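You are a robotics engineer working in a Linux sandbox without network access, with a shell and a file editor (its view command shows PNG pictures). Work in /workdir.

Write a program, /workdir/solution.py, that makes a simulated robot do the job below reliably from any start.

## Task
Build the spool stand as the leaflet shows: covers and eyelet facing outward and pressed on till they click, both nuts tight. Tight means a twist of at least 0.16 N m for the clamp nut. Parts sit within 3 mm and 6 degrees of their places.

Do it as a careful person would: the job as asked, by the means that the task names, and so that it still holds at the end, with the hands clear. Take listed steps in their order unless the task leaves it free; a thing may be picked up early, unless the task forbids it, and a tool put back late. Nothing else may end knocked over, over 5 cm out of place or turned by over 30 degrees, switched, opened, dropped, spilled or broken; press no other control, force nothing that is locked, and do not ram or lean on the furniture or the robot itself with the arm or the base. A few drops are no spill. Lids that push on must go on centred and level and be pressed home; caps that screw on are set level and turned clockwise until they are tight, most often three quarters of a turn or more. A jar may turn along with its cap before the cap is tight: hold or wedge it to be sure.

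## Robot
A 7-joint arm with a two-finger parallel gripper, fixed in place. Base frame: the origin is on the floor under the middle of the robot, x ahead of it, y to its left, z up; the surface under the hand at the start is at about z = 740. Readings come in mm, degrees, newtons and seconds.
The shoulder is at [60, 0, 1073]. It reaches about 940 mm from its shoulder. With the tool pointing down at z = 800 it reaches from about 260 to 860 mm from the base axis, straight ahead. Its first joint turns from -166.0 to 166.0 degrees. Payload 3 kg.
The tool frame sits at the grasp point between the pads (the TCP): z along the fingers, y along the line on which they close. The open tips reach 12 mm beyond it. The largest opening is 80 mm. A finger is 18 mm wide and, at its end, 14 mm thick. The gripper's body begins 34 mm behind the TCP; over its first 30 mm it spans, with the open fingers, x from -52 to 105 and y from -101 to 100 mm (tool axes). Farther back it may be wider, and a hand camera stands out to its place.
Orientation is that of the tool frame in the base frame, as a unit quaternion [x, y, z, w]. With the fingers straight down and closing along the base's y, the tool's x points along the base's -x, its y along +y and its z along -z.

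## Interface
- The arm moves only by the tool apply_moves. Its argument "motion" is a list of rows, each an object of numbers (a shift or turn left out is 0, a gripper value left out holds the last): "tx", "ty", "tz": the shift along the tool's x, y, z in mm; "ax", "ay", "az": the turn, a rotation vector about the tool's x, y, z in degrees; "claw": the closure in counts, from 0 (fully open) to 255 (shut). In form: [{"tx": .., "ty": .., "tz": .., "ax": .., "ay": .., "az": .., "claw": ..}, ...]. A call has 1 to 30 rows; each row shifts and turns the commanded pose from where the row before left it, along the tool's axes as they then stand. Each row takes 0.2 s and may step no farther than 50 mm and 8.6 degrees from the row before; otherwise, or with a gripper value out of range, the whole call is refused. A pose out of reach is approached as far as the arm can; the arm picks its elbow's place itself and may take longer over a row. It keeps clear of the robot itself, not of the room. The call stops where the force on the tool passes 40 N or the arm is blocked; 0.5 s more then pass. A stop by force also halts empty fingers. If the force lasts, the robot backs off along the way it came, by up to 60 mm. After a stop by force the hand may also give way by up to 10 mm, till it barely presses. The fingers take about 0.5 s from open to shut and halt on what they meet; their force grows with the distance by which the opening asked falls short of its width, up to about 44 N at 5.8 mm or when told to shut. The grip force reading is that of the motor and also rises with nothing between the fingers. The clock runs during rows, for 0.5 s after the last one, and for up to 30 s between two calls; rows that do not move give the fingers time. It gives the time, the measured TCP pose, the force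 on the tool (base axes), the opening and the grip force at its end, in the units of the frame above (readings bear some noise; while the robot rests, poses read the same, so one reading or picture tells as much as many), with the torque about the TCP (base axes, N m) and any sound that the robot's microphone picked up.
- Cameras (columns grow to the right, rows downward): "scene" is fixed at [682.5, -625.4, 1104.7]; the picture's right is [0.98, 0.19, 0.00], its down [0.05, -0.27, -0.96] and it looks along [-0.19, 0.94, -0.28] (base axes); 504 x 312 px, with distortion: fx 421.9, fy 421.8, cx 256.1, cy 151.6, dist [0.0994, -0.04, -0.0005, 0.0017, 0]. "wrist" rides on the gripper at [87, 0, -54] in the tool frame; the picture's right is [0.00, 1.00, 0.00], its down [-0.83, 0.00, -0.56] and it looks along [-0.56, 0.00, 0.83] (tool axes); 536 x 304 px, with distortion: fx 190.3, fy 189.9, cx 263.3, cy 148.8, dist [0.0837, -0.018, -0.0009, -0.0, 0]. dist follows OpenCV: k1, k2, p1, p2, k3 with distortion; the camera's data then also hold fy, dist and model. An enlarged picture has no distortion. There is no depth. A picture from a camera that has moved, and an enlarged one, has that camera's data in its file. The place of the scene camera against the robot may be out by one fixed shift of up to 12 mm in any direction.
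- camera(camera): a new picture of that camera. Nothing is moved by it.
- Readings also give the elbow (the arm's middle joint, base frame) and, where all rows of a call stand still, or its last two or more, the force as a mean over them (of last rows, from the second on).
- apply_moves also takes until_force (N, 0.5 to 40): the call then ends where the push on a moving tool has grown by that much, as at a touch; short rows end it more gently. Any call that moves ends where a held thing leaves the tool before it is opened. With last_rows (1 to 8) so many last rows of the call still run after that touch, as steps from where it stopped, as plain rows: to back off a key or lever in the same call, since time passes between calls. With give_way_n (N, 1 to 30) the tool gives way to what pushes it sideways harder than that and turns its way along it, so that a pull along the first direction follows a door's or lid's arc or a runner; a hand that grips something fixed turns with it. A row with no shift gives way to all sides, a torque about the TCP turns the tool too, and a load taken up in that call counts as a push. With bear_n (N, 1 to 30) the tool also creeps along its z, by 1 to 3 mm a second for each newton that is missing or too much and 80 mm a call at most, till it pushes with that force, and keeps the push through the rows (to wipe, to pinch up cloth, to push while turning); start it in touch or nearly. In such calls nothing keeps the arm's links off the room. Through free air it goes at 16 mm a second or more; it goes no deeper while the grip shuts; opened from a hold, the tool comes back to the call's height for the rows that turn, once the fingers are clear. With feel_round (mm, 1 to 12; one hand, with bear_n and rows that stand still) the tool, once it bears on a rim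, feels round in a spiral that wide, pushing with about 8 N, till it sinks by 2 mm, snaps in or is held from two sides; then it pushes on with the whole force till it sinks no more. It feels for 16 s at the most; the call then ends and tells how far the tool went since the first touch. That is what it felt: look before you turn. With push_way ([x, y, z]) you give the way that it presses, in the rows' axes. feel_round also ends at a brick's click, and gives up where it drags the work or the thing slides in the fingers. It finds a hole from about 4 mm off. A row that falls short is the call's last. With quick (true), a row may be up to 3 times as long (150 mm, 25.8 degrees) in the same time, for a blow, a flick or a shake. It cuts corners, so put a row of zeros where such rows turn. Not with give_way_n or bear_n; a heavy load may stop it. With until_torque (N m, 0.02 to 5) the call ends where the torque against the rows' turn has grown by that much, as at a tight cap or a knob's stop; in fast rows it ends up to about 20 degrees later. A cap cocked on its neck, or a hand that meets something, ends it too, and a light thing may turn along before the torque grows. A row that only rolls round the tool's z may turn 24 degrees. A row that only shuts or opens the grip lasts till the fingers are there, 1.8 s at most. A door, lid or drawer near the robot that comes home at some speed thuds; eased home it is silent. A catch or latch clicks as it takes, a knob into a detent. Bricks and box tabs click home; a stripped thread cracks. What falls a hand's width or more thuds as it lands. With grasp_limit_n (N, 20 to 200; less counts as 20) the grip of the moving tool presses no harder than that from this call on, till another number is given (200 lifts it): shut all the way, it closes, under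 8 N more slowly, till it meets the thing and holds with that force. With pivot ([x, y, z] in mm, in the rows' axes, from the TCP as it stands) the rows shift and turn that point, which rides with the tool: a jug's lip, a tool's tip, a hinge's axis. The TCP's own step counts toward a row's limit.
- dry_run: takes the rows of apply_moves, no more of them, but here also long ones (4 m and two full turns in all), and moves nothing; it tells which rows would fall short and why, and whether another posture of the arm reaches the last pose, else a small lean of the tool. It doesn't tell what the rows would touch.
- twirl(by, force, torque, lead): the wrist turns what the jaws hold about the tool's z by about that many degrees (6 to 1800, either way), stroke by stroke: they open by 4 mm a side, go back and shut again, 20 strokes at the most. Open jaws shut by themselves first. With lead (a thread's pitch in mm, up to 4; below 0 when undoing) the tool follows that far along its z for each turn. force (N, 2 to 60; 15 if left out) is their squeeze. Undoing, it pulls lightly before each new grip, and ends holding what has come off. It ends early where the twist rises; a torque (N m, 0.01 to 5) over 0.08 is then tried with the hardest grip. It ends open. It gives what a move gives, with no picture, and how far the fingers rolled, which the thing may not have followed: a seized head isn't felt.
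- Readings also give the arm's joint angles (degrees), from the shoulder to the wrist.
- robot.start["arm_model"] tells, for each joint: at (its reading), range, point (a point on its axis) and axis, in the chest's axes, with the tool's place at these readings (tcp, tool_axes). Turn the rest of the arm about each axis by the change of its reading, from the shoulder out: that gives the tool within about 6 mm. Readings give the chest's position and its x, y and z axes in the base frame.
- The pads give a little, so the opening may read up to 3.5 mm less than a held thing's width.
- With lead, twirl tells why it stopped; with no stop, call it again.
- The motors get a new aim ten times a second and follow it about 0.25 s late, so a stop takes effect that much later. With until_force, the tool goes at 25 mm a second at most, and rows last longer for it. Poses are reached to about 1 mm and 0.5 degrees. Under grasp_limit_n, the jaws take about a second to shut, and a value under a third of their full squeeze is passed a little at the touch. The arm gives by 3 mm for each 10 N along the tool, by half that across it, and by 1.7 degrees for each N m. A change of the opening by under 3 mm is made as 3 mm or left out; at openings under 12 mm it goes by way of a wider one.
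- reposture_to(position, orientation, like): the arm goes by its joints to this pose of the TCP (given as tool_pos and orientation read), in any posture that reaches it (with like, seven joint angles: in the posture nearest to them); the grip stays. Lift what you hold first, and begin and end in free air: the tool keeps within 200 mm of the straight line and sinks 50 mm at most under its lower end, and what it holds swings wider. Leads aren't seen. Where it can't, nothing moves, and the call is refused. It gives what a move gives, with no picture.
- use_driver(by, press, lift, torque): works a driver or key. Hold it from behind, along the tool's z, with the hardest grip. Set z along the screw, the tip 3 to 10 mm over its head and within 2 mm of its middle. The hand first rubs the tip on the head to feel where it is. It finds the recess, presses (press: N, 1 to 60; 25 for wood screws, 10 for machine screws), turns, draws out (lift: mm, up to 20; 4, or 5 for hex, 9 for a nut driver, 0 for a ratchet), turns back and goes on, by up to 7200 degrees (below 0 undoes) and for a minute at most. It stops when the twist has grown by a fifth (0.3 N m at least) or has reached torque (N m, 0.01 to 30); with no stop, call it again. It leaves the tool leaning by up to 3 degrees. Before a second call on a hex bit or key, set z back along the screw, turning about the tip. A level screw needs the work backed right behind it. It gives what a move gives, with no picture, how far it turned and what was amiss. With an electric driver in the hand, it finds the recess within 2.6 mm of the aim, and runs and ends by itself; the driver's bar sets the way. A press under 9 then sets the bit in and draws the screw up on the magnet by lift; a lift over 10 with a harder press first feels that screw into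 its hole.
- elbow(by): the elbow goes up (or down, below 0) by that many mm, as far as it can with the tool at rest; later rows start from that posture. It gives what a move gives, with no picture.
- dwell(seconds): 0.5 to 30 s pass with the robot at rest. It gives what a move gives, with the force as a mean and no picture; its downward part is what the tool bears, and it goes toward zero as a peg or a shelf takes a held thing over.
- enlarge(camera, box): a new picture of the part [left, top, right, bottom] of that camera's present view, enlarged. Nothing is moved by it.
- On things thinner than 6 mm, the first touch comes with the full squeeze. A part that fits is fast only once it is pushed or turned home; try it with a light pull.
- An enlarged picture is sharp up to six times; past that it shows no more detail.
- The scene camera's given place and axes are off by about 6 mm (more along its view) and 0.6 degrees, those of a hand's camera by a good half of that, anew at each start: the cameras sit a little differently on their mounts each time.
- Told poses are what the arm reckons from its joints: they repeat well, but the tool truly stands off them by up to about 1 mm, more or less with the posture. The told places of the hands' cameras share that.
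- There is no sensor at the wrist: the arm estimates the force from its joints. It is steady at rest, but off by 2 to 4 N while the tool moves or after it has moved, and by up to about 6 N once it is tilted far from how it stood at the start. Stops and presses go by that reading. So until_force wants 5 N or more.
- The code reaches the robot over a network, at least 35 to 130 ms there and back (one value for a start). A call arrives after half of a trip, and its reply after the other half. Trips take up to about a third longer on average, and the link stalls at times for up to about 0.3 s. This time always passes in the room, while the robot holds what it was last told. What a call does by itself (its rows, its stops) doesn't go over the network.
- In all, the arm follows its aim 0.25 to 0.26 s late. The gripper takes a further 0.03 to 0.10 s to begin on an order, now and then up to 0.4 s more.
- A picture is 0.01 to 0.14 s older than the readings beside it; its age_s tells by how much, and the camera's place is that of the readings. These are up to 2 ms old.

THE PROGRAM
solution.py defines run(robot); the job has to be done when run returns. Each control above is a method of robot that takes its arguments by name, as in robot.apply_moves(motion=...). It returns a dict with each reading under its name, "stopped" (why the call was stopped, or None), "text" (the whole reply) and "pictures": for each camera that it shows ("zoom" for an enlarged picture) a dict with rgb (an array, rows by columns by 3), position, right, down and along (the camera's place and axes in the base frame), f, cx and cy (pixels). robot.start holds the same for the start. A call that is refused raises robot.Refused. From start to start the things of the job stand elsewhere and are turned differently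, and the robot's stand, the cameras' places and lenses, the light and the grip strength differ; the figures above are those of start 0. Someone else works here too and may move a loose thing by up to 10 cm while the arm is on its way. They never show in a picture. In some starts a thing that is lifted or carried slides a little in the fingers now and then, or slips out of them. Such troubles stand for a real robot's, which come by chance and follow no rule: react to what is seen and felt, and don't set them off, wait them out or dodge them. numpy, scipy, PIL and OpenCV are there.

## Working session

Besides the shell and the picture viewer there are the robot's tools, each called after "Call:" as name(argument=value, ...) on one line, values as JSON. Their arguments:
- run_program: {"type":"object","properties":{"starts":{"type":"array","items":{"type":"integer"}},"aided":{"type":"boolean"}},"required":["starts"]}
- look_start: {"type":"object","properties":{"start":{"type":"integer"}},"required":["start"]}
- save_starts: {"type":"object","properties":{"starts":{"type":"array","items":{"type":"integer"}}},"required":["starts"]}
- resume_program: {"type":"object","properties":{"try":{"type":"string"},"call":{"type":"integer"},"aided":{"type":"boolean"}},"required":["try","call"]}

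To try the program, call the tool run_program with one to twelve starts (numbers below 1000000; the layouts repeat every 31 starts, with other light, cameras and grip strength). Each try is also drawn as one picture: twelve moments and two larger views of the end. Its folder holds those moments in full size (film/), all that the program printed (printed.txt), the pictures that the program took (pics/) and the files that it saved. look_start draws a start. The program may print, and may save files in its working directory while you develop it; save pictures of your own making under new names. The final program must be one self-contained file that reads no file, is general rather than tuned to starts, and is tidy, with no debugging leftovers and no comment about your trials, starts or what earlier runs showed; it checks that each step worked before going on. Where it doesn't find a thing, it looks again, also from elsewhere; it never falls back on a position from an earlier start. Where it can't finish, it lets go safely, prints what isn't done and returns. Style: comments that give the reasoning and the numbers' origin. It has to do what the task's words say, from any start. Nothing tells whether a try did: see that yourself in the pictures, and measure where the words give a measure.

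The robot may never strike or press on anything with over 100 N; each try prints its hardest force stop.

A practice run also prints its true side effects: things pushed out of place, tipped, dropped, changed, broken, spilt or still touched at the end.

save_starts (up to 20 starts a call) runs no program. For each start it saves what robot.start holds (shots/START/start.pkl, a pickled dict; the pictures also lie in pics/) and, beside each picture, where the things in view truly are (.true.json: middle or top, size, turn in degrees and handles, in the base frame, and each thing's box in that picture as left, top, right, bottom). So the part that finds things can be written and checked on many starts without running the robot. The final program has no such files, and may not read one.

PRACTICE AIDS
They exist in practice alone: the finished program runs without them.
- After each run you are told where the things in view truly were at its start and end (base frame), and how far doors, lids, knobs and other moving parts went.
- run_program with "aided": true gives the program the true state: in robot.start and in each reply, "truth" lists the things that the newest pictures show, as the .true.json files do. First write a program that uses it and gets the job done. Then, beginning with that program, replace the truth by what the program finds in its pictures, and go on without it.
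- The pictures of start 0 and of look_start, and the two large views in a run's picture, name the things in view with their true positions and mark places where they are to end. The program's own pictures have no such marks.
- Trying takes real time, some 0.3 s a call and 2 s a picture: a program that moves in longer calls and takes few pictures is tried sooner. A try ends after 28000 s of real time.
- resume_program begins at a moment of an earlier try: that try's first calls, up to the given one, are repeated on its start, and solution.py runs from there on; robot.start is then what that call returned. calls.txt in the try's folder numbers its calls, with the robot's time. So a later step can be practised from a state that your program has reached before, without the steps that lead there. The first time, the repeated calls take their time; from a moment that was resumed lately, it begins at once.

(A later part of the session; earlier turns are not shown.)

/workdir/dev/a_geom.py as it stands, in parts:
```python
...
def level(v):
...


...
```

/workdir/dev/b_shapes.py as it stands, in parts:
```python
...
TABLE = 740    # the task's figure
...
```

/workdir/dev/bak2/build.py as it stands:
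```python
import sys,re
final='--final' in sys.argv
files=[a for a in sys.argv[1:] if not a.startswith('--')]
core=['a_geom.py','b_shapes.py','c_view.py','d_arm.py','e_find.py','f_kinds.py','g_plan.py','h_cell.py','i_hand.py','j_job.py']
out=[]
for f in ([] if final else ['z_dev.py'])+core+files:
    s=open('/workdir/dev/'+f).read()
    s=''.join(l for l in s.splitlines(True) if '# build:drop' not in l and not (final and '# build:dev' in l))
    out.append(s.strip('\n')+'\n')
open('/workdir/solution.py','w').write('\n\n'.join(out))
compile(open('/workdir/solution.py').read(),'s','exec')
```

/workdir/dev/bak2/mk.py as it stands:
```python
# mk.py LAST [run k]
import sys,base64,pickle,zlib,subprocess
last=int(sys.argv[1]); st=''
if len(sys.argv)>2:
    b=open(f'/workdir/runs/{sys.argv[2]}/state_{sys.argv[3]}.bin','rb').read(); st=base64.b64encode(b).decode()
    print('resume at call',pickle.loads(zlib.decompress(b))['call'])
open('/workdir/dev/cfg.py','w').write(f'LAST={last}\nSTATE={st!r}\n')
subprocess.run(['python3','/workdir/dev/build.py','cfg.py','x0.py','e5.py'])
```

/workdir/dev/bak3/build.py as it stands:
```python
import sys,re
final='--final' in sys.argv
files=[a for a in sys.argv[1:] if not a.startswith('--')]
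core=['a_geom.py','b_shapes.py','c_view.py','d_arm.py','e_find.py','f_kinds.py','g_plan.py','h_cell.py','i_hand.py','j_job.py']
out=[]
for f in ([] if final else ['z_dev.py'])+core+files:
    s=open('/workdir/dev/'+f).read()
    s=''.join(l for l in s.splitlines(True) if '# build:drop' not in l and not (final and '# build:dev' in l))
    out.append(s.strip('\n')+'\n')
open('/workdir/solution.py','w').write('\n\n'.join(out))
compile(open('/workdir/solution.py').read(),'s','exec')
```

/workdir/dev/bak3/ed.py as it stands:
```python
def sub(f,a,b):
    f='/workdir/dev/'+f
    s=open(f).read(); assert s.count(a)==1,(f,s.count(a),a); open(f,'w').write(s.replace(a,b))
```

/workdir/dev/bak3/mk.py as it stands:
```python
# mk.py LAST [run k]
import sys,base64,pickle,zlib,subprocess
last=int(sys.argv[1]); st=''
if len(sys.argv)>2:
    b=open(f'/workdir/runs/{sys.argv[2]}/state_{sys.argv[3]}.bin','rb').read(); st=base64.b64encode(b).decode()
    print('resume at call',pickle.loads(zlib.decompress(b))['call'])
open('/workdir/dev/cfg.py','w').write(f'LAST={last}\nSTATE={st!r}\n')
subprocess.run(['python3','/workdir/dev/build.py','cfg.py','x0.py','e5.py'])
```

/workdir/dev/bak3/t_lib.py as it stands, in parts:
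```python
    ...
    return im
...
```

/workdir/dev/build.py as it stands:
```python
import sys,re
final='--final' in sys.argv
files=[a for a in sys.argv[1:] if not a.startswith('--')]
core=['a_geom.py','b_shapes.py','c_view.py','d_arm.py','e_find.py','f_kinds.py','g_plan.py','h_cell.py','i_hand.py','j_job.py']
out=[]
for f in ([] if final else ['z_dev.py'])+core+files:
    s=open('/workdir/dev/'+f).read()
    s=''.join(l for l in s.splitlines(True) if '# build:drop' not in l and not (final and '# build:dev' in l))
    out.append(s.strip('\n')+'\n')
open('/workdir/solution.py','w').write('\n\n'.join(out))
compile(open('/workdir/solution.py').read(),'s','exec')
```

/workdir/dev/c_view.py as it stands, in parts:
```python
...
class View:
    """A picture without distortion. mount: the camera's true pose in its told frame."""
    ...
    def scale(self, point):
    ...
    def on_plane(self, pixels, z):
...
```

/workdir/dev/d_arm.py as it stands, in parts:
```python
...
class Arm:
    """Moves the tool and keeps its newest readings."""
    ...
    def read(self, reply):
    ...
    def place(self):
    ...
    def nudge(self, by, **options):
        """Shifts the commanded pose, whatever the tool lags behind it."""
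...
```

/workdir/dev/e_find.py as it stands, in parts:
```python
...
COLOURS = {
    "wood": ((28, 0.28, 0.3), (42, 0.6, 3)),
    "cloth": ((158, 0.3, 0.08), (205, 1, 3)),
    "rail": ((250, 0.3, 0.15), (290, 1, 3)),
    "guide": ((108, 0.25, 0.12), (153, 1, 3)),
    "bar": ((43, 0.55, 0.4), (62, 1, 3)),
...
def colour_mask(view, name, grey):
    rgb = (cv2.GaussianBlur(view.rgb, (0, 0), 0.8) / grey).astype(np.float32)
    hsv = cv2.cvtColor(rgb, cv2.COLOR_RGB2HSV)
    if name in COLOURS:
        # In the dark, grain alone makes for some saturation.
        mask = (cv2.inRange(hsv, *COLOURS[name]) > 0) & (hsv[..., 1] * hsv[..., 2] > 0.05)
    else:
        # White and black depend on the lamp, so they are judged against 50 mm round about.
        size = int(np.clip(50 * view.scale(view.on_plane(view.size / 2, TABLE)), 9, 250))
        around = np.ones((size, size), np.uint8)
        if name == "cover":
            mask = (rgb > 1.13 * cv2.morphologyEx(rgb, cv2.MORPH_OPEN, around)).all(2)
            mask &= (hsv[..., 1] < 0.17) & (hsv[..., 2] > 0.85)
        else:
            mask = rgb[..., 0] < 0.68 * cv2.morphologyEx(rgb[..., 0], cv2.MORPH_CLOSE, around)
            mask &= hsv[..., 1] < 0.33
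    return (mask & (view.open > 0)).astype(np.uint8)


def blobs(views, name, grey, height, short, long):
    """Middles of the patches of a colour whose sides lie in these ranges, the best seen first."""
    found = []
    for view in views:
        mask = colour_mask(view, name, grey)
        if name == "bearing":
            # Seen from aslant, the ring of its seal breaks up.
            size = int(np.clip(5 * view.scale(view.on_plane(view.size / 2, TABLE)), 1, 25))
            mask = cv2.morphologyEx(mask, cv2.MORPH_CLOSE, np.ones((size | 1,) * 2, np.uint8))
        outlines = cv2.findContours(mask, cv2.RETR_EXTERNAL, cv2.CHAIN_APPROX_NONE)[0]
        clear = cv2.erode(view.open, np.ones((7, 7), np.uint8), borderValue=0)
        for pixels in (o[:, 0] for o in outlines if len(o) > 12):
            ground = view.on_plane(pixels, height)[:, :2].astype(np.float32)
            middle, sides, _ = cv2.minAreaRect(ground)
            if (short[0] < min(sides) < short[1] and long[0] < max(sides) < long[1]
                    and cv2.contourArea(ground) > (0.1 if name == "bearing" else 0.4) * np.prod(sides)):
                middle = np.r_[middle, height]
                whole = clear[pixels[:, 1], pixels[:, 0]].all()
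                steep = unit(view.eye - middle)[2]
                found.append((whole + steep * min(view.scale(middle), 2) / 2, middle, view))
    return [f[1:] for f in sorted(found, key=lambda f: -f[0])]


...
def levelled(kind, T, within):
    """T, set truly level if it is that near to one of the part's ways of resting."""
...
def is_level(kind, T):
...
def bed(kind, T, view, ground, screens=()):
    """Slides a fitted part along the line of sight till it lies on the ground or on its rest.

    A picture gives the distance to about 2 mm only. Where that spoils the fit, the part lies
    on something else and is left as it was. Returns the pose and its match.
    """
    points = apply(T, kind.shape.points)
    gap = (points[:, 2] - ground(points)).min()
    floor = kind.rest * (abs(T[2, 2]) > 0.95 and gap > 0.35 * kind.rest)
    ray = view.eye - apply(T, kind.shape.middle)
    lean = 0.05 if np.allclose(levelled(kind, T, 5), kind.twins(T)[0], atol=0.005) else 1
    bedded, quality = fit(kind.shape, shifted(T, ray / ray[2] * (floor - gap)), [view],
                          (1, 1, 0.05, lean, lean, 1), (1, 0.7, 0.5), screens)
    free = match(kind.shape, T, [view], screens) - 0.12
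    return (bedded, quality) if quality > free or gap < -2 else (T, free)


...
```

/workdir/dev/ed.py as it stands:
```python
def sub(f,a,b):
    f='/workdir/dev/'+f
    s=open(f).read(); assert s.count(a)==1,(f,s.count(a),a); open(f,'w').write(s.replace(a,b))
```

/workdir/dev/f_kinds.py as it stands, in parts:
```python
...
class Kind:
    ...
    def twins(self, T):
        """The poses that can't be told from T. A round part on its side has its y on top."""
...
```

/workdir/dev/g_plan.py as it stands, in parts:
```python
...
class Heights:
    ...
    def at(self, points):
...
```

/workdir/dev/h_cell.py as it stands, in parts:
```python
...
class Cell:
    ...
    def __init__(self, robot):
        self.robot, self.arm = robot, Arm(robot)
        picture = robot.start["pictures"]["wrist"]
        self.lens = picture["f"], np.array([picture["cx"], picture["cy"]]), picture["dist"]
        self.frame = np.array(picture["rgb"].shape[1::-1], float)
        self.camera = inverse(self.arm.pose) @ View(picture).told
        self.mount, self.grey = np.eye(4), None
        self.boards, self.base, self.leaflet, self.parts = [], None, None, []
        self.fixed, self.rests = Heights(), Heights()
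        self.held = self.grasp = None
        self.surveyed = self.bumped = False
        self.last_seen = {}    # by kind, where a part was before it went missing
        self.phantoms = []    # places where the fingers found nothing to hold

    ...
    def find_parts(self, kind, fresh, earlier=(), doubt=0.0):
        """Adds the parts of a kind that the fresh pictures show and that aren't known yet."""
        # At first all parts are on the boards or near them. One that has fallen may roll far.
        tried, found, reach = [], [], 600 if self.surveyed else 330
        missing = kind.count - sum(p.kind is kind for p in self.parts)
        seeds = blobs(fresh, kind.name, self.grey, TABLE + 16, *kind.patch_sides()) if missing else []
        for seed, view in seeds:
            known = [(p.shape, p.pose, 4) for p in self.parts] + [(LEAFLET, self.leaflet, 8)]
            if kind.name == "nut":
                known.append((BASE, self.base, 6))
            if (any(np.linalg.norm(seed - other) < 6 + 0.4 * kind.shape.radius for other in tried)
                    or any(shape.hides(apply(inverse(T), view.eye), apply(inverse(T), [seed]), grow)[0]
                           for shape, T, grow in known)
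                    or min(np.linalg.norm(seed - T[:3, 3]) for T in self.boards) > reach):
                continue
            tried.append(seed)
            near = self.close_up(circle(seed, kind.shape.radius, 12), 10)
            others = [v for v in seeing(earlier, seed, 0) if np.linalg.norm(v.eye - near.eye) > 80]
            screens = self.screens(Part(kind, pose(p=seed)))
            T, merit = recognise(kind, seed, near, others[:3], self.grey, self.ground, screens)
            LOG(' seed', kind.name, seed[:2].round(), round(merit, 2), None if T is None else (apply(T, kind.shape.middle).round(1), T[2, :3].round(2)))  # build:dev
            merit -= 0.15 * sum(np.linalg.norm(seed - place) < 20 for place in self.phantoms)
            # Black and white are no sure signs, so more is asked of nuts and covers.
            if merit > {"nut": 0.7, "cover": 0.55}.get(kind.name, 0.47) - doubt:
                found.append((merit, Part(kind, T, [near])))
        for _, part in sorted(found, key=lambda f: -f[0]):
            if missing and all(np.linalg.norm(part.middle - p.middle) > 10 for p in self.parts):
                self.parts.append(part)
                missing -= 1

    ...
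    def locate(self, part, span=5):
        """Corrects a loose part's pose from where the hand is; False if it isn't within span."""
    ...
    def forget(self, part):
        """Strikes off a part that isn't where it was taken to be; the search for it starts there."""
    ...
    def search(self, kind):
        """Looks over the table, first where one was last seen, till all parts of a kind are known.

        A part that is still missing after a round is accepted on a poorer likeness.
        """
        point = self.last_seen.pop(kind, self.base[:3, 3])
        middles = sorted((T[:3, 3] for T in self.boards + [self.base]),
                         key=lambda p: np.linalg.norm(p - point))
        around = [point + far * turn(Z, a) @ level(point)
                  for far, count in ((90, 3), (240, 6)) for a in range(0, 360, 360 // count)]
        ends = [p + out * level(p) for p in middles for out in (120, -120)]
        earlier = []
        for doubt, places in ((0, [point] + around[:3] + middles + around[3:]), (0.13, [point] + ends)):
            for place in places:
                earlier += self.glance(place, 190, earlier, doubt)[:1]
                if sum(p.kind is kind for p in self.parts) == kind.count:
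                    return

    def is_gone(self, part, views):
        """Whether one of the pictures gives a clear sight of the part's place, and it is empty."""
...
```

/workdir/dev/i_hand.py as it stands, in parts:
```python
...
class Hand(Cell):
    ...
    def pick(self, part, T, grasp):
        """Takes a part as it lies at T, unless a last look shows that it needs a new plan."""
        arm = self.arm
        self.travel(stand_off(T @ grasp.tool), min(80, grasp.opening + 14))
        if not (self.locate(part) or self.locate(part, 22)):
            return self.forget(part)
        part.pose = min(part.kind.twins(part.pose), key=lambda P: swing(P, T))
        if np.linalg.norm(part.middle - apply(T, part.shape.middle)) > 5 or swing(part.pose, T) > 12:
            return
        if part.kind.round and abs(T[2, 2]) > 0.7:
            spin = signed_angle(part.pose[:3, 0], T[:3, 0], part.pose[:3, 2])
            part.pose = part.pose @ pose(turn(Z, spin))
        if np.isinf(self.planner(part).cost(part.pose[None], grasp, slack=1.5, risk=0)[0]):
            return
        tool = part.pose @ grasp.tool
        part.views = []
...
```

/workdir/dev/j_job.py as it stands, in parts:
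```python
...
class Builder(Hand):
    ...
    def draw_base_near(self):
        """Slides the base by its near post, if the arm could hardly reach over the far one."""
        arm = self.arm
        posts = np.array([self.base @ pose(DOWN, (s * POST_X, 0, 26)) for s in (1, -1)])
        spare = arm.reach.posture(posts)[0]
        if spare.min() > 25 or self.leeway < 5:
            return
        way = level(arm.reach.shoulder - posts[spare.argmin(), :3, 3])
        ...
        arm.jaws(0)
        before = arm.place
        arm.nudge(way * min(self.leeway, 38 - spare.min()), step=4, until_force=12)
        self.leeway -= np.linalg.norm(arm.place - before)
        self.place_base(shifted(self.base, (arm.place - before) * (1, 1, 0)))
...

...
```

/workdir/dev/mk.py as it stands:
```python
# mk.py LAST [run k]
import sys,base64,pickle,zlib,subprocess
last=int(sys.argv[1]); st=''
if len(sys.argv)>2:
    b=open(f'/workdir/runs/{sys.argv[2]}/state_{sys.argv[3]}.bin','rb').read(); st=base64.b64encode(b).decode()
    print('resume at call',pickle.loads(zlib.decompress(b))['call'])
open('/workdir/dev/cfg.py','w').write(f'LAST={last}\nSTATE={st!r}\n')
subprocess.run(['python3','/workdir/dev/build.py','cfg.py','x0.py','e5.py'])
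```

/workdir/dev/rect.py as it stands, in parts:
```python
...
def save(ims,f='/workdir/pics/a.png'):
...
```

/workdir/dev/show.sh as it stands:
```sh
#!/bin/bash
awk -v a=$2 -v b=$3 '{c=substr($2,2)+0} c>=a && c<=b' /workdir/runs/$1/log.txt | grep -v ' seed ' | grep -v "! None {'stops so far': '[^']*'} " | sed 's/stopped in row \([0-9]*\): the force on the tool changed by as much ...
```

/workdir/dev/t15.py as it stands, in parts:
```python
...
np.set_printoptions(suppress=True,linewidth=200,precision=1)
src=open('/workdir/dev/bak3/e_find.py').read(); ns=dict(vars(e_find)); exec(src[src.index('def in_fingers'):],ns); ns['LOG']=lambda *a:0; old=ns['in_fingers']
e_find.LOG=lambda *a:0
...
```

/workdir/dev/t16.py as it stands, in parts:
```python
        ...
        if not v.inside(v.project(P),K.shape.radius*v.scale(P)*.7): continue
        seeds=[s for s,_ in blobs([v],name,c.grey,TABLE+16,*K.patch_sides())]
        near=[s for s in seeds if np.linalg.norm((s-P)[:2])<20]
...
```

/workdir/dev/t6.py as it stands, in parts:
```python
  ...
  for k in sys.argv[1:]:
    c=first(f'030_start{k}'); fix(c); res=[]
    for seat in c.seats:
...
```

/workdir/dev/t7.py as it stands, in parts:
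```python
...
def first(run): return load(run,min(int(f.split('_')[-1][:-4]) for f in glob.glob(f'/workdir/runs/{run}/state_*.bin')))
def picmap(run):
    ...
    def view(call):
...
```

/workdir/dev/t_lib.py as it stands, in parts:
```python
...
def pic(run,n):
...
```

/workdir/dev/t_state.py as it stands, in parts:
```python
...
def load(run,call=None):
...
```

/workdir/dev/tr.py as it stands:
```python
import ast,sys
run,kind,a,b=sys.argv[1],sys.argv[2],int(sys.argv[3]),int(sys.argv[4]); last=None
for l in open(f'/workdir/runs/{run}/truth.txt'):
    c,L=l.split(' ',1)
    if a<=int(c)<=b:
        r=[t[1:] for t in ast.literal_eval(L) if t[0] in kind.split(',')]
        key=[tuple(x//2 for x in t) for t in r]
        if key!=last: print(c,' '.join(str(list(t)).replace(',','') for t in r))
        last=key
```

```bash
cd /workdir/dev; cat > t17.py <<'EOF'
from t_lib import *
from t7 import picmap
import t_state
def odd(view):
    size=int(np.clip(45*view.scale(view.on_plane(view.size/2,TABLE)),9,250))|1
    rgb=cv2.GaussianBlur(view.rgb,(0,0),0.8)
    d=np.log((rgb+12.)/(cv2.medianBlur(rgb,size)+12.))
    tint=np.ptp(d,axis=2); 
    return ((tint>0.2)|(abs(d.mean(2))>0.25)).astype(np.uint8)
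ims=[]
for run,st,calls in (('033_start9',542,(546,554)),('033_start12',None,(1346,1350)),('033_start4',None,(1505,1525))):
    c=t_state.load(run,st); pm=picmap(run)
    for call in calls:
        call=min(k for k in pm if k>=call)
        v=View(pic(run,pm[call]),c.mount); m=odd(v)
        ims.append(np.hstack([v.rgb,np.dstack([m*255]*3)]))
im=np.vstack([np.hstack(ims[i:i+2]) for i in (0,2,4)])
Image.fromarray(cv2.resize(im,None,fx=.75,fy=.75,interpolation=cv2.INTER_AREA)).save('/workdir/pics/a.png')
EOF
python3 t17.py; python3 tr.py 033_start9 guide 1535 1900 | tail -4;  python3 tr.py 033_start12 guide 1340 1700 | tail -3; grep ' seed guide' /workdir/runs/033_start12/log.txt | tail -3; grep ' seed guide' /workdir/runs/033_start9/log.txt | tail -3
```

```text
1535 [273 498 906 52 89]
1558 [468 402 759 -2 90]
1346 [328 571 759 -147 90]
3296 #2626 seed guide [330 574] 0.65 ([312.8 557.3 776.8] [0.04 0.99 -0.11])
3306 #2638 seed guide [330 574] 0.69 ([312.9 557.4 776.9] [0.05 0.99 -0.11])
3316 #2650 seed guide [330 574] 0.68 ([312.8 557.7 776.9] [0.05 0.99 -0.1])
2663 #1959 seed guide [468 404] 0.7 ([476.7 399.3 776.6] [0 0.99 -0.12])
2672 #1971 seed guide [468 405] 0.66 ([476.5 399.5 776.6] [0 0.99 -0.12])
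2682 #1983 seed guide [468 404] 0.66 ([476.9 399.5 776.6] [-0.01 0.99 0.12])
```

View /workdir/pics/a.png

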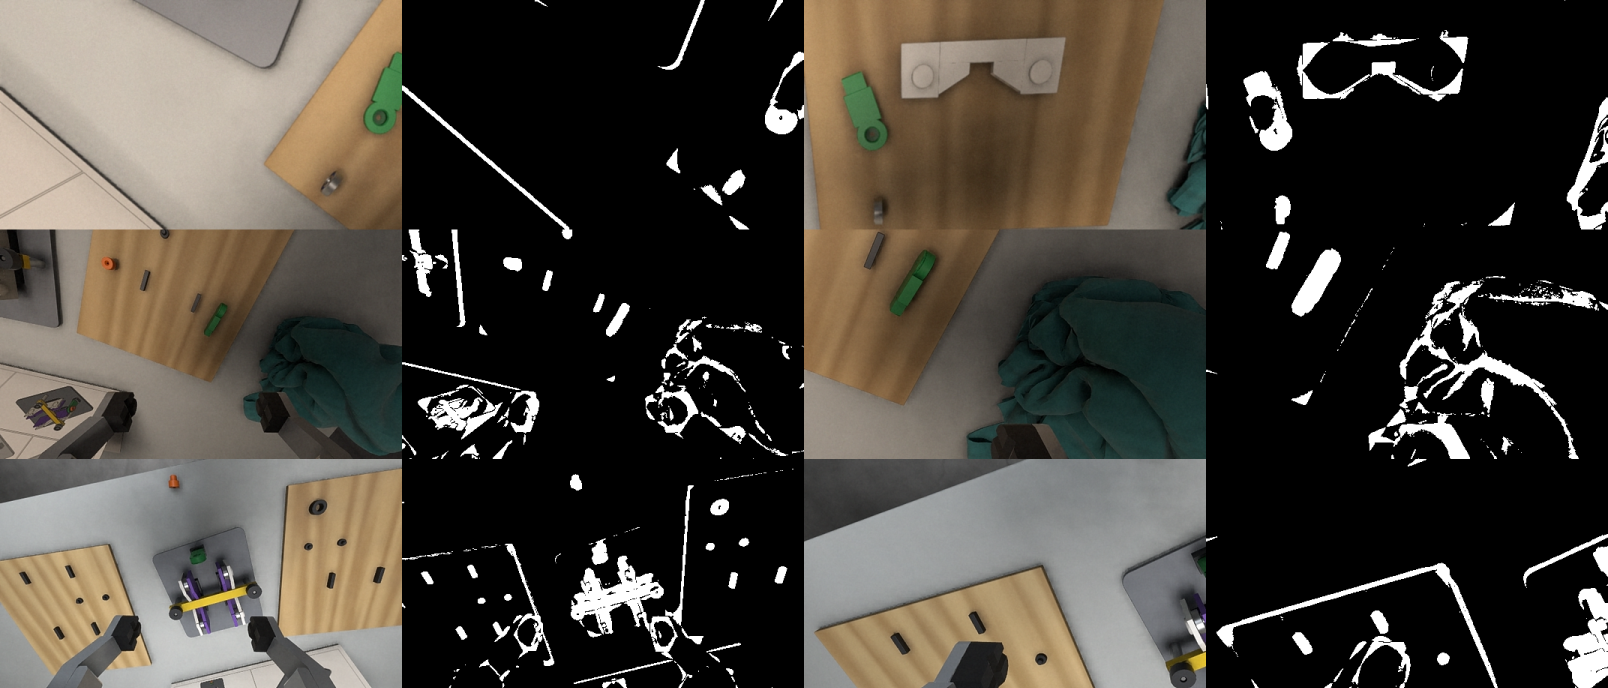

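```bash
cd /workdir/dev; cat > /tmp/e3.py <<'EOF'
from ed import sub
sub('e_find.py','''    rgb = (cv2.GaussianBlur(view.rgb, (0, 0), 0.8) / grey).astype(np.float32)
    hsv = cv2.cvtColor(rgb, cv2.COLOR_RGB2HSV)
    if name in COLOURS:
        # In the dark, grain alone makes for some saturation.
        mask = (cv2.inRange(hsv, *COLOURS[name]) > 0) & (hsv[..., 1] * hsv[..., 2] > 0.05)
    else:
        # White and black depend on the lamp, so they are judged against 50 mm round about.
        size = int(np.clip(50 * view.scale(view.on_plane(view.size / 2, TABLE)), 9, 250))
        around = np.ones((size, size), np.uint8)
        if name == "cover":
            mask = (rgb > 1.13 * cv2.morphologyEx(rgb, cv2.MORPH_OPEN, around)).all(2)
            mask &= (hsv[..., 1] < 0.17) & (hsv[..., 2] > 0.85)
        else:
            mask = rgb[..., 0] < 0.68 * cv2.morphologyEx(rgb[..., 0], cv2.MORPH_CLOSE, around)
            mask &= hsv[..., 1] < 0.33
    return (mask & (view.open > 0)).astype(np.uint8)


def blobs(views, name, grey, height, short, long):
    """Middles of the patches of a colour whose sides lie in these ranges, the best seen first."""
''','''    smooth = cv2.GaussianBlur(view.rgb, (0, 0), 0.8)
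    rgb = (smooth / grey).astype(np.float32)
    hsv = cv2.cvtColor(rgb, cv2.COLOR_RGB2HSV)
    # White, black and steel depend on the lamp, so they are judged against 50 mm round about.
    size = int(np.clip(50 * view.scale(view.on_plane(view.size / 2, TABLE)), 9, 250))
    around = np.ones((size, size), np.uint8)
    if name in COLOURS:
        # In the dark, grain alone makes for some saturation.
        mask = (cv2.inRange(hsv, *COLOURS[name]) > 0) & (hsv[..., 1] * hsv[..., 2] > 0.05)
    elif name == "cover":
        mask = (rgb > 1.13 * cv2.morphologyEx(rgb, cv2.MORPH_OPEN, around)).all(2)
        mask &= (hsv[..., 1] < 0.17) & (hsv[..., 2] > 0.85)
    elif name == "nut":
        mask = rgb[..., 0] < 0.68 * cv2.morphologyEx(rgb[..., 0], cv2.MORPH_CLOSE, around)
        mask &= hsv[..., 1] < 0.33
    else:
        change = np.log((smooth + 12.0) / (cv2.medianBlur(smooth, size | 1) + 12.0))
        mask = (np.ptp(change, axis=2) > 0.2) | (abs(change.mean(2)) > 0.22)
    return (mask & (view.open > 0)).astype(np.uint8)


def blobs(views, name, grey, height, short, long):
    """Middles of the patches of a colour whose sides lie in these ranges, the best seen first."""
    fill = {"bearing": 0.1, "steel": 0.55}.get(name, 0.4)
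''')
sub('e_find.py','''(0.1 if name == "bearing" else 0.4) * np.prod(sides)''','''fill * np.prod(sides)''')
sub('h_cell.py','''        for seed, view in seeds:
            known =''','''        if missing and self.surveyed and kind.name == "bearing":
            # One that has fallen may stand on its edge, and then shows no blue from above.
            seeds += [(seed, view) for seed, view in
                      blobs(fresh[1:], "steel", self.grey, TABLE + 16, (5, 28), (15, 36))
                      if self.rests.at(seed) == TABLE]
        for seed, view in seeds:
            known =''')
sub('h_cell.py','''            if kind.name == "nut":
                known.append''','''            if kind.name == "nut" and not self.surveyed:
                known.append''')
EOF
PYTHONPATH=/workdir/dev python3 /tmp/e3.py; grep -n 'kind.name == "nut"' h_cell.py
sed -i 's/seeds=\[s for s,_ in blobs(\[v\],name,c.grey,TABLE+16,\*K.patch_sides())\]/seeds=[s for s,_ in blobs([v],name,c.grey,TABLE+16,*K.patch_sides())]+[s for s,_ in blobs([v],"steel",c.grey,TABLE+16,(5,28),(15,36)) if name=="bearing" and c.rests.at(s)==TABLE]/' t16.py
python3 t16.py 033_start9 bearing 543 700 '(550,515.5,759)' 30 | tr '\n' ';'; echo;  python3 t16.py 033_start9 guide 1556 1600 '(468,402,759)' 12; cp /workdir/pics/a.png /tmp/a9.png; python3 t16.py 033_start12 guide 1345 1400 '(328,571,759)' 12
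```

```text
258:            if kind.name == "nut" and not self.surveyed:
545 sc0.8 steep0.97 seeds9 near2;546 sc1.6 steep0.97 seeds3 near2;547 sc1.6 steep0.97 seeds4 near2;548 sc1.6 steep0.97 seeds3 near2;549 sc1.6 steep0.97 seeds4 near2;551 sc0.8 steep0.95 seeds12 near1;552 sc1.6 steep0.95 seeds2 near1;553 sc1.5 steep0.95 seeds2 near1;554 sc1.6 steep0.95 seeds1 near1;555 sc1.5 steep0.95 seeds3 near1;557 sc0.8 steep0.90 seeds8 near1;558 sc1.6 steep0.90 seeds2 near1;559 sc1.5 steep0.90 seeds2 near1;563 sc0.8 steep0.90 seeds7 near1;567 sc1.5 steep0.90 seeds2 near1;569 sc0.7 steep0.79 seeds9 near1;571 sc1.4 steep0.79 seeds1 near1;575 sc0.8 steep0.71 seeds7 near1;579 sc1.5 steep0.71 seeds4 near1;587 sc0.8 steep0.97 seeds12 near2;588 sc1.6 steep0.97 seeds1 near1;589 sc1.6 steep0.97 seeds4 near2;590 sc1.6 steep0.97 seeds3 near2;591 sc1.6 steep0.97 seeds5 near2;593 sc0.8 steep0.82 seeds6 near1;594 sc1.7 steep0.82 seeds1 near1;595 sc1.6 steep0.82 seeds1 near1;599 sc0.8 steep0.69 seeds10 near1;600 sc1.6 steep0.69 seeds2 near1;601 sc1.5 steep0.69 seeds2 near0;605 sc0.6 steep0.64 seeds5 near1;
1558 sc0.8 steep0.98 seeds1 near1
1559 sc1.6 steep0.98 seeds1 near1
1560 sc1.6 steep0.98 seeds1 near1
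1561 sc1.6 steep0.98 seeds1 near1
1562 sc1.6 steep0.98 seeds1 near1
1563 sc3.9 steep0.98 seeds1 near1 merit0.89 [467.9 402.7 759.4] [-100.    3.   -0.] 1.4s
1567 sc3.0 steep0.80 seeds1 near1 merit0.76 [467.7 403.9 757.8] [-100.    3.   -0.] 1.3s
1570 sc0.8 steep0.98 seeds1 near1
1571 sc1.7 steep0.98 seeds1 near1
1572 sc1.6 steep0.98 seeds1 near1
1573 sc1.7 steep0.98 seeds1 near1
1574 sc1.6 steep0.98 seeds1 near1
1575 sc3.9 steep0.98 seeds1 near1 merit0.92 [467.8 402.8 759.4] [-100.    3.   -0.] 1.5s
1346 sc0.8 steep0.97 seeds1 near1
1347 sc1.7 steep0.97 seeds1 near1
1348 sc1.6 steep0.97 seeds1 near1
1349 sc1.7 steep0.97 seeds1 near1
1350 sc1.6 steep0.97 seeds1 near1
1351 sc4.0 steep0.97 seeds1 near1 merit0.90 [329.  571.3 759.4] [-100.    3.    0.] 1.3s
1355 sc2.9 steep0.73 seeds1 near1 merit0.83 [328.8 570.3 759.8] [-100.    5.    2.] 1.3s
1358 sc0.8 steep0.96 seeds1 near1
1359 sc1.6 steep0.96 seeds1 near1
1360 sc1.6 steep0.96 seeds2 near1
1361 sc1.6 steep0.96 seeds1 near1
1362 sc1.6 steep0.96 seeds1 near1
1363 sc4.1 steep0.96 seeds1 near1 merit0.94 [328.7 571.  759.4] [-100.    3.    0.] 1.4s
```

```bash
cd /workdir/dev; cat > /tmp/e4.py <<'EOF'
from ed import sub
sub('i_hand.py','''        if not (self.locate(part) or self.locate(part, 22)):
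            return self.forget(part)
''','''        if not (self.locate(part) or self.locate(part, 22)):
            self.phantoms.append(part.middle)
            return self.forget(part)
''')
sub('h_cell.py','''                if sum(p.kind is kind for p in self.parts) == kind.count:
                    return
''','''                if sum(p.kind is kind for p in self.parts) == kind.count:
                    return
        self.phantoms = []
''')
sub('h_cell.py','''self.phantoms = []    # places where the fingers found nothing to hold''','''self.phantoms = []    # places where a part seemed to be, but wasn't found from close by''')
sub('e_find.py','''    lean = 0.05 if np.allclose(levelled(kind, T, 5), kind.twins(T)[0], atol=0.005) else 1
''','''    lean = 0.05 if is_level(kind, T) else 1
''')
EOF
PYTHONPATH=/workdir/dev python3 /tmp/e4.py; sed -i "s/c=first(f'030_start{k}'); fix(c); res=\[\]/c=first(f'033_start{k}'); res=[]/" t6.py; (python3 t6.py 2 4 5 7 8 9 > /tmp/o1 2>&1 & python3 t6.py 10 12 13 14 16 19 > /tmp/o2 2>&1; wait); cat /tmp/o1 /tmp/o2 | sed 's/\/[0-9.]*s//g'
```

```text
2 rail 12/w60 7/w60 0/w13 | rail 14/w60 8/w60 0/w13 | bear 8x2 | bear 8x2 | bear 7x2 | bear 8x2 | cove 14/w35 10/w48 0/w48 | cove 14/w35 10/w48 0/w48 | bar 0x1 | nut 1x1 | nut 5x2 | guid 8x3 | eyel 8x2
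4 rail 12/w60 8/w60 0/w13 | rail 21/w60 9/w60 1/w13 | bear 6x2 | bear 9x2 | bear 7x2 | bear 9x2 | cove 15/w35 10/w48 0/w48 | cove 11x2 | bar 8x2 | nut 0x1 | nut 0x1 | guid 8x3 | eyel 9x2
5 rail 14/w60 8/w60 0/w13 | rail 15/w24 7/w60 0/w13 | bear 8x2 | bear 9x2 | bear 6x2 | bear 7x2 | cove 16/w35 11/w48 0/w48 | cove 11x2 | bar 0x1 | nut 0x1 | nut 1x1 | guid 6x2 | eyel 7x2
7 rail 11/w48 0/w13 | rail 12/w60 8/w60 1/w13 | bear 8x2 | bear 7x2 | bear 11x2 | bear 8x2 | cove 14/w35 10/w48 0/w48 | cove 10x2 | bar 1x1 | nut 0x1 | nut 1x1 | guid 6x2 | eyel 10x2
8 rail 12/w24 8/w60 2/w13 | rail 12/w60 2/w13 | bear 8x2 | bear 9x2 | bear 10x2 | bear 9x2 | cove 10x2 | cove 12x2 | bar 3x1 | nut 3x1 | nut 1x1 | guid 8x3 | eyel 7x2
9 rail 10/w24 7/w60 0/w13 | rail 14/w60 8/w60 0/w13 | bear 9x2 | bear 9x2 | bear 7x2 | bear 6x2 | cove 16/w35 10/w48 0/w48 | cove 9x2 | bar 0x1 | nut 5x2 | nut 1x1 | guid 10x2 | eyel 7x2
10 rail 9/w60 0/w13 | rail 11/w60 8/w60 0/w13 | bear 6x2 | bear 6x2 | bear 7x2 | bear 9x2 | cove 9x2 | cove 15/w35 11/w48 1/w48 | bar 1x1 | nut 3x1 | nut 0x1 | guid 5x2 | eyel 7x2
12 rail 10/w24 7/w60 0/w13 | rail 12/w24 8/w60 0/w13 | bear 6x2 | bear 7x2 | bear 7x2 | bear 8x2 | cove 14/w35 10/w48 0/w48 | cove 9x2 | bar 0x1 | nut 0x1 | nut 2x1 | guid 9x3 | eyel 10x2
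13 rail 11/w60 7/w60 0/w13 | rail 12/w60 8/w60 1/w13 | bear 8x2 | bear 6x2 | bear 7x2 | bear 9x2 | cove 14/w35 10/w48 0/w48 | cove 10x2 | bar 0x1 | nut 0x1 | nut 2x1 | guid 5x2 | eyel 11x3
14 rail 11/w60 7/w60 0/w13 | rail 12/w60 0/w13 | bear 6x2 | bear 6x2 | bear 9x2 | bear 9x2 | cove 14/w35 10/w48 0/w48 | cove 17/w35 11/w48 1/w48 | bar 0x1 | nut 2x1 | nut 0x1 | guid 8x3 | eyel 7x2
16 rail 11/w60 7/w60 0/w13 | rail 11/w60 8/w60 1/w13 | bear 6x2 | bear 7x2 | bear 9x2 | bear 7x2 | cove 9x2 | cove 11x2 | bar 3x1 | nut 1x1 | nut 1x1 | guid 4x2 | eyel 8x2
19 rail 13/w60 1/w13 | rail 11/w35 7/w60 0/w13 | bear 7x2 | bear 8x2 | bear 9x2 | bear 6x2 | cove 16/w35 11/w48 1/w48 | cove 14x3 | bar 0x1 | nut FAIL | nut 1x1 | guid 5x2 | eyel 7x2
```

```bash
cd /workdir/dev; python3 mk.py 1
```

```text
(no output)
```

Call:
run_program(starts=[19], aided=true)

```text
start 19: the program ran to its end; ended at 222 s after 131 calls; force stops 0; side effects: none; picture: runs/034_start19/film.png
truly, at the start (base frame, mm): spool stand base middle [637.0, 464.0, 767.0], turned 45.0 degrees; roller rail middle [445.0, 697.0, 757.0], turned 82.0 degrees; roller bearing middle [419.0, 505.0, 755.0], turned -35.0 degrees; roller bearing middle [374.0, 537.0, 755.0], turned -35.0 degrees; roller rail middle [878.0, 286.0, 757.0], turned 85.0 degrees; roller bearing middle [687.0, 263.0, 755.0], turned -51.0 degrees; roller bearing middle [722.0, 220.0, 755.0], turned -51.0 degrees; clamp bar middle [696.0, 154.0, 758.0], turned -51.0 degrees; filament guide middle [304.0, 511.0, 753.0], turned 55.0 degrees; rail cover middle [386.0, 615.0, 760.0], turned -35.0 degrees; clamp nut middle [321.0, 575.0, 754.0], turned -35.0 degrees; rail cover middle [798.0, 238.0, 760.0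], turned -51.0 degrees; clamp nut middle [812.0, 104.0, 754.0], turned 124.0 degrees; guide eyelet middle [343.0, 464.0, 756.0], turned 30.0 degrees; stand rail board middle [375.0, 598.0, 748.0], turned -35.0 degrees
truly, at the end (base frame, mm): spool stand base middle [634.0, 461.0, 767.0], turned 45.0 degrees; roller rail middle [445.0, 697.0, 757.0], turned 82.0 degrees; roller bearing middle [419.0, 505.0, 755.0], turned -35.0 degrees; roller bearing middle [374.0, 537.0, 755.0], turned -35.0 degrees; roller rail middle [657.0, 483.0, 772.0], turned 135.0 degrees; roller bearing middle [687.0, 263.0, 755.0], turned -51.0 degrees; roller bearing middle [722.0, 220.0, 755.0], turned -51.0 degrees; clamp bar middle [696.0, 154.0, 758.0], turned -51.0 degrees; filament guide middle [304.0, 511.0, 753.0], turned 55.0 degrees; rail cover middle [386.0, 615.0, 760.0], turned -35.0 degrees; clamp nut middle [321.0, 575.0, 754.0], turned -35.0 degrees; rail cover middle [798.0, 238.0, 760.0], turned -51.0 degrees; clamp nut middle [812.0, 104.0, 754.0], turned 124.0 degrees; guide eyelet middle [343.0, 464.0, 756.0], turned 30.0 degrees; spool stand leaflet middle [814.0, 642.0, 873.0], turned -51.0 degrees; stand clamp board middle [783.0, 225.0, 748.0], turned -51.0 degrees
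```

```bash
cd /workdir/dev; ./show.sh 034_start19 25 70 140; grep -E 'apply_moves' /workdir/runs/034_start19/calls.txt | sed -n 10,24p | cut -c1-200
```

```text
#44 STEP 0 rail 119
#47 base 0.73 [0.26 -0.14 0.28] [0.06 -0.11 -0.26] 740.28
#57 base again 0.63 [634 461 740] 45.19030590117482
#57 plan rail 13.2 w 60 tcp [0 15.5 19] z [0 -0.81 -0.59] cam 0.81 to ([756 75 748] [0 1 0])
#59 locate rail 5 0.63 [-2.1 -0.6 2] [877.8 287.4 758.5] [0 0 1]
#66 grip -1.1 35.9 [0.08 0 -0.03] [0 0.1 -0.1] [-2.5 -0.6 1.7] [23.2 80.5 -11.6 45.3 -66.5 14.9 -89]
31 66.0 s apply_moves
44 84.5 s apply_moves
45 85.7 s apply_moves
46 88.5 s apply_moves
48 90.9 s apply_moves
49 92.9 s apply_moves
50 93.9 s apply_moves
51 95.1 s apply_moves
52 96.5 s apply_moves
53 99.1 s apply_moves
54 99.9 s apply_moves
55 101.2 s apply_moves
56 103.2 s apply_moves
58 119.0 s apply_moves
60 120.5 s apply_moves
```

```bash
cd /workdir/dev; cat > x5.py <<'EOF'
def run(robot):
    arm=Arm(robot) if 'arm_model' in robot.start else None
    if arm is None:
        arm=Arm.__new__(Arm); arm.robot=robot; arm.clicks=0; arm.read(robot.start)
    way=level(np.array([60,0,0])-arm.place)
    print(arm.place,arm.opening,arm.force,arm.torque)
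    for k in range(10):
        arm.nudge(way*3,step=3,still=3)
        print(arm.place.round(1),arm.force,arm.torque,arm.reply['stopped'])
EOF
python3 build.py x5.py
```

```text
(no output)
```

Call:
resume_program(try="034_start19", call=51, aided=true)

```text
start 19: the program ran to its end; ended at 111 s after 10 calls; force stops 0; side effects: stand base is still touched; picture: runs/035_start19/film.png
truly, at the start (base frame, mm): spool stand base middle [637.0, 464.0, 767.0], turned 45.0 degrees; roller rail middle [445.0, 697.0, 757.0], turned 82.0 degrees; roller bearing middle [419.0, 505.0, 755.0], turned -35.0 degrees; roller bearing middle [374.0, 537.0, 755.0], turned -35.0 degrees; roller rail middle [878.0, 286.0, 757.0], turned 85.0 degrees; roller bearing middle [687.0, 263.0, 755.0], turned -51.0 degrees; roller bearing middle [722.0, 220.0, 755.0], turned -51.0 degrees; clamp bar middle [696.0, 154.0, 758.0], turned -51.0 degrees; filament guide middle [304.0, 511.0, 753.0], turned 55.0 degrees; rail cover middle [386.0, 615.0, 760.0], turned -35.0 degrees; clamp nut middle [321.0, 575.0, 754.0], turned -35.0 degrees; rail cover middle [798.0, 238.0, 760.0], turned -51.0 degrees; clamp nut middle [812.0, 104.0, 754.0], turned 124.0 degrees; guide eyelet middle [343.0, 464.0, 756.0], turned 30.0 degrees; stand rail board middle [375.0, 598.0, 748.0], turned -35.0 degrees
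truly, at the end (base frame, mm): spool stand base middle [616.0, 445.0, 767.0], turned 43.0 degrees; roller rail middle [445.0, 697.0, 757.0], turned 82.0 degrees; roller bearing middle [419.0, 505.0, 755.0], turned -35.0 degrees; roller bearing middle [374.0, 537.0, 755.0], turned -35.0 degrees; roller rail middle [878.0, 286.0, 757.0], turned 85.0 degrees; roller bearing middle [687.0, 263.0, 755.0], turned -51.0 degrees; roller bearing middle [722.0, 220.0, 755.0], turned -51.0 degrees; clamp bar middle [696.0, 154.0, 758.0], turned -51.0 degrees; filament guide middle [304.0, 511.0, 753.0], turned 55.0 degrees; rail cover middle [386.0, 615.0, 760.0], turned -35.0 degrees; clamp nut middle [321.0, 575.0, 754.0], turned -35.0 degrees; rail cover middle [798.0, 238.0, 760.0], turned -51.0 degrees; clamp nut middle [812.0, 104.0, 754.0], turned 124.0 degrees; guide eyelet middle [343.0, 464.0, 756.0], turned 30.0 degrees; stand clamp board middle [783.0, 225.0, 748.0], turned -51.0 degrees; stand rail board middle [375.0, 598.0, 748.0], turned -35.0 degrees
[586.4 414.  765.7] 13.0 [-6.1 -3.7  4. ] [-0.3  -0.01  0.13]
[586.4 414.  765.7] [-0.3  0.7  0.3] [-0.06 -0.28  0.13] None
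[585.2 413.2 765.8] [ 5.5  5.1 -0.1] [ 0.02 -0.07  0.1 ] None
[582.3 411.3 765.8] [ 5.3  4.7 -0.7] [ 0.15 -0.15  0.02] None
[580.2 409.6 765.7] [ 4.7  4.6 -1. ] [-0.02 -0.13  0.  ] None
[577.7 407.6 765.6] [ 7.   6.  -0.1] [-0.13  0.06 -0.03] None
[575.3 405.9 765.8] [5.6 5.2 1.2] [-0.16 -0.01 -0.1 ] None
[572.8 403.9 765.7] [3.9 6.1 0.7] [-0.1  -0.19 -0.09] None
[570.3 402.  765.8] [ 5.5  5.8 -0.1] [-0.25  0.   -0.1 ] None
[568.3 400.7 765.8] [ 5.8  5.8 -0.6] [-0.2   0.   -0.08] None
[565.8 398.2 765.7] [ 7.1  5.5 -0.5] [-0.24  0.13  0.02] None
```

```bash
cd /workdir/dev; python3 - <<'EOF'
from ed import sub
sub('j_job.py','''        arm.nudge(way * min(self.leeway, 38 - spare.min()), step=4, until_force=12)
''','''        # It slides at about 8 N.
        arm.nudge(way * min(self.leeway, 38 - spare.min()), step=4, until_force=25)
''')
EOF
python3 mk.py 13
```

```text
(no output)
```

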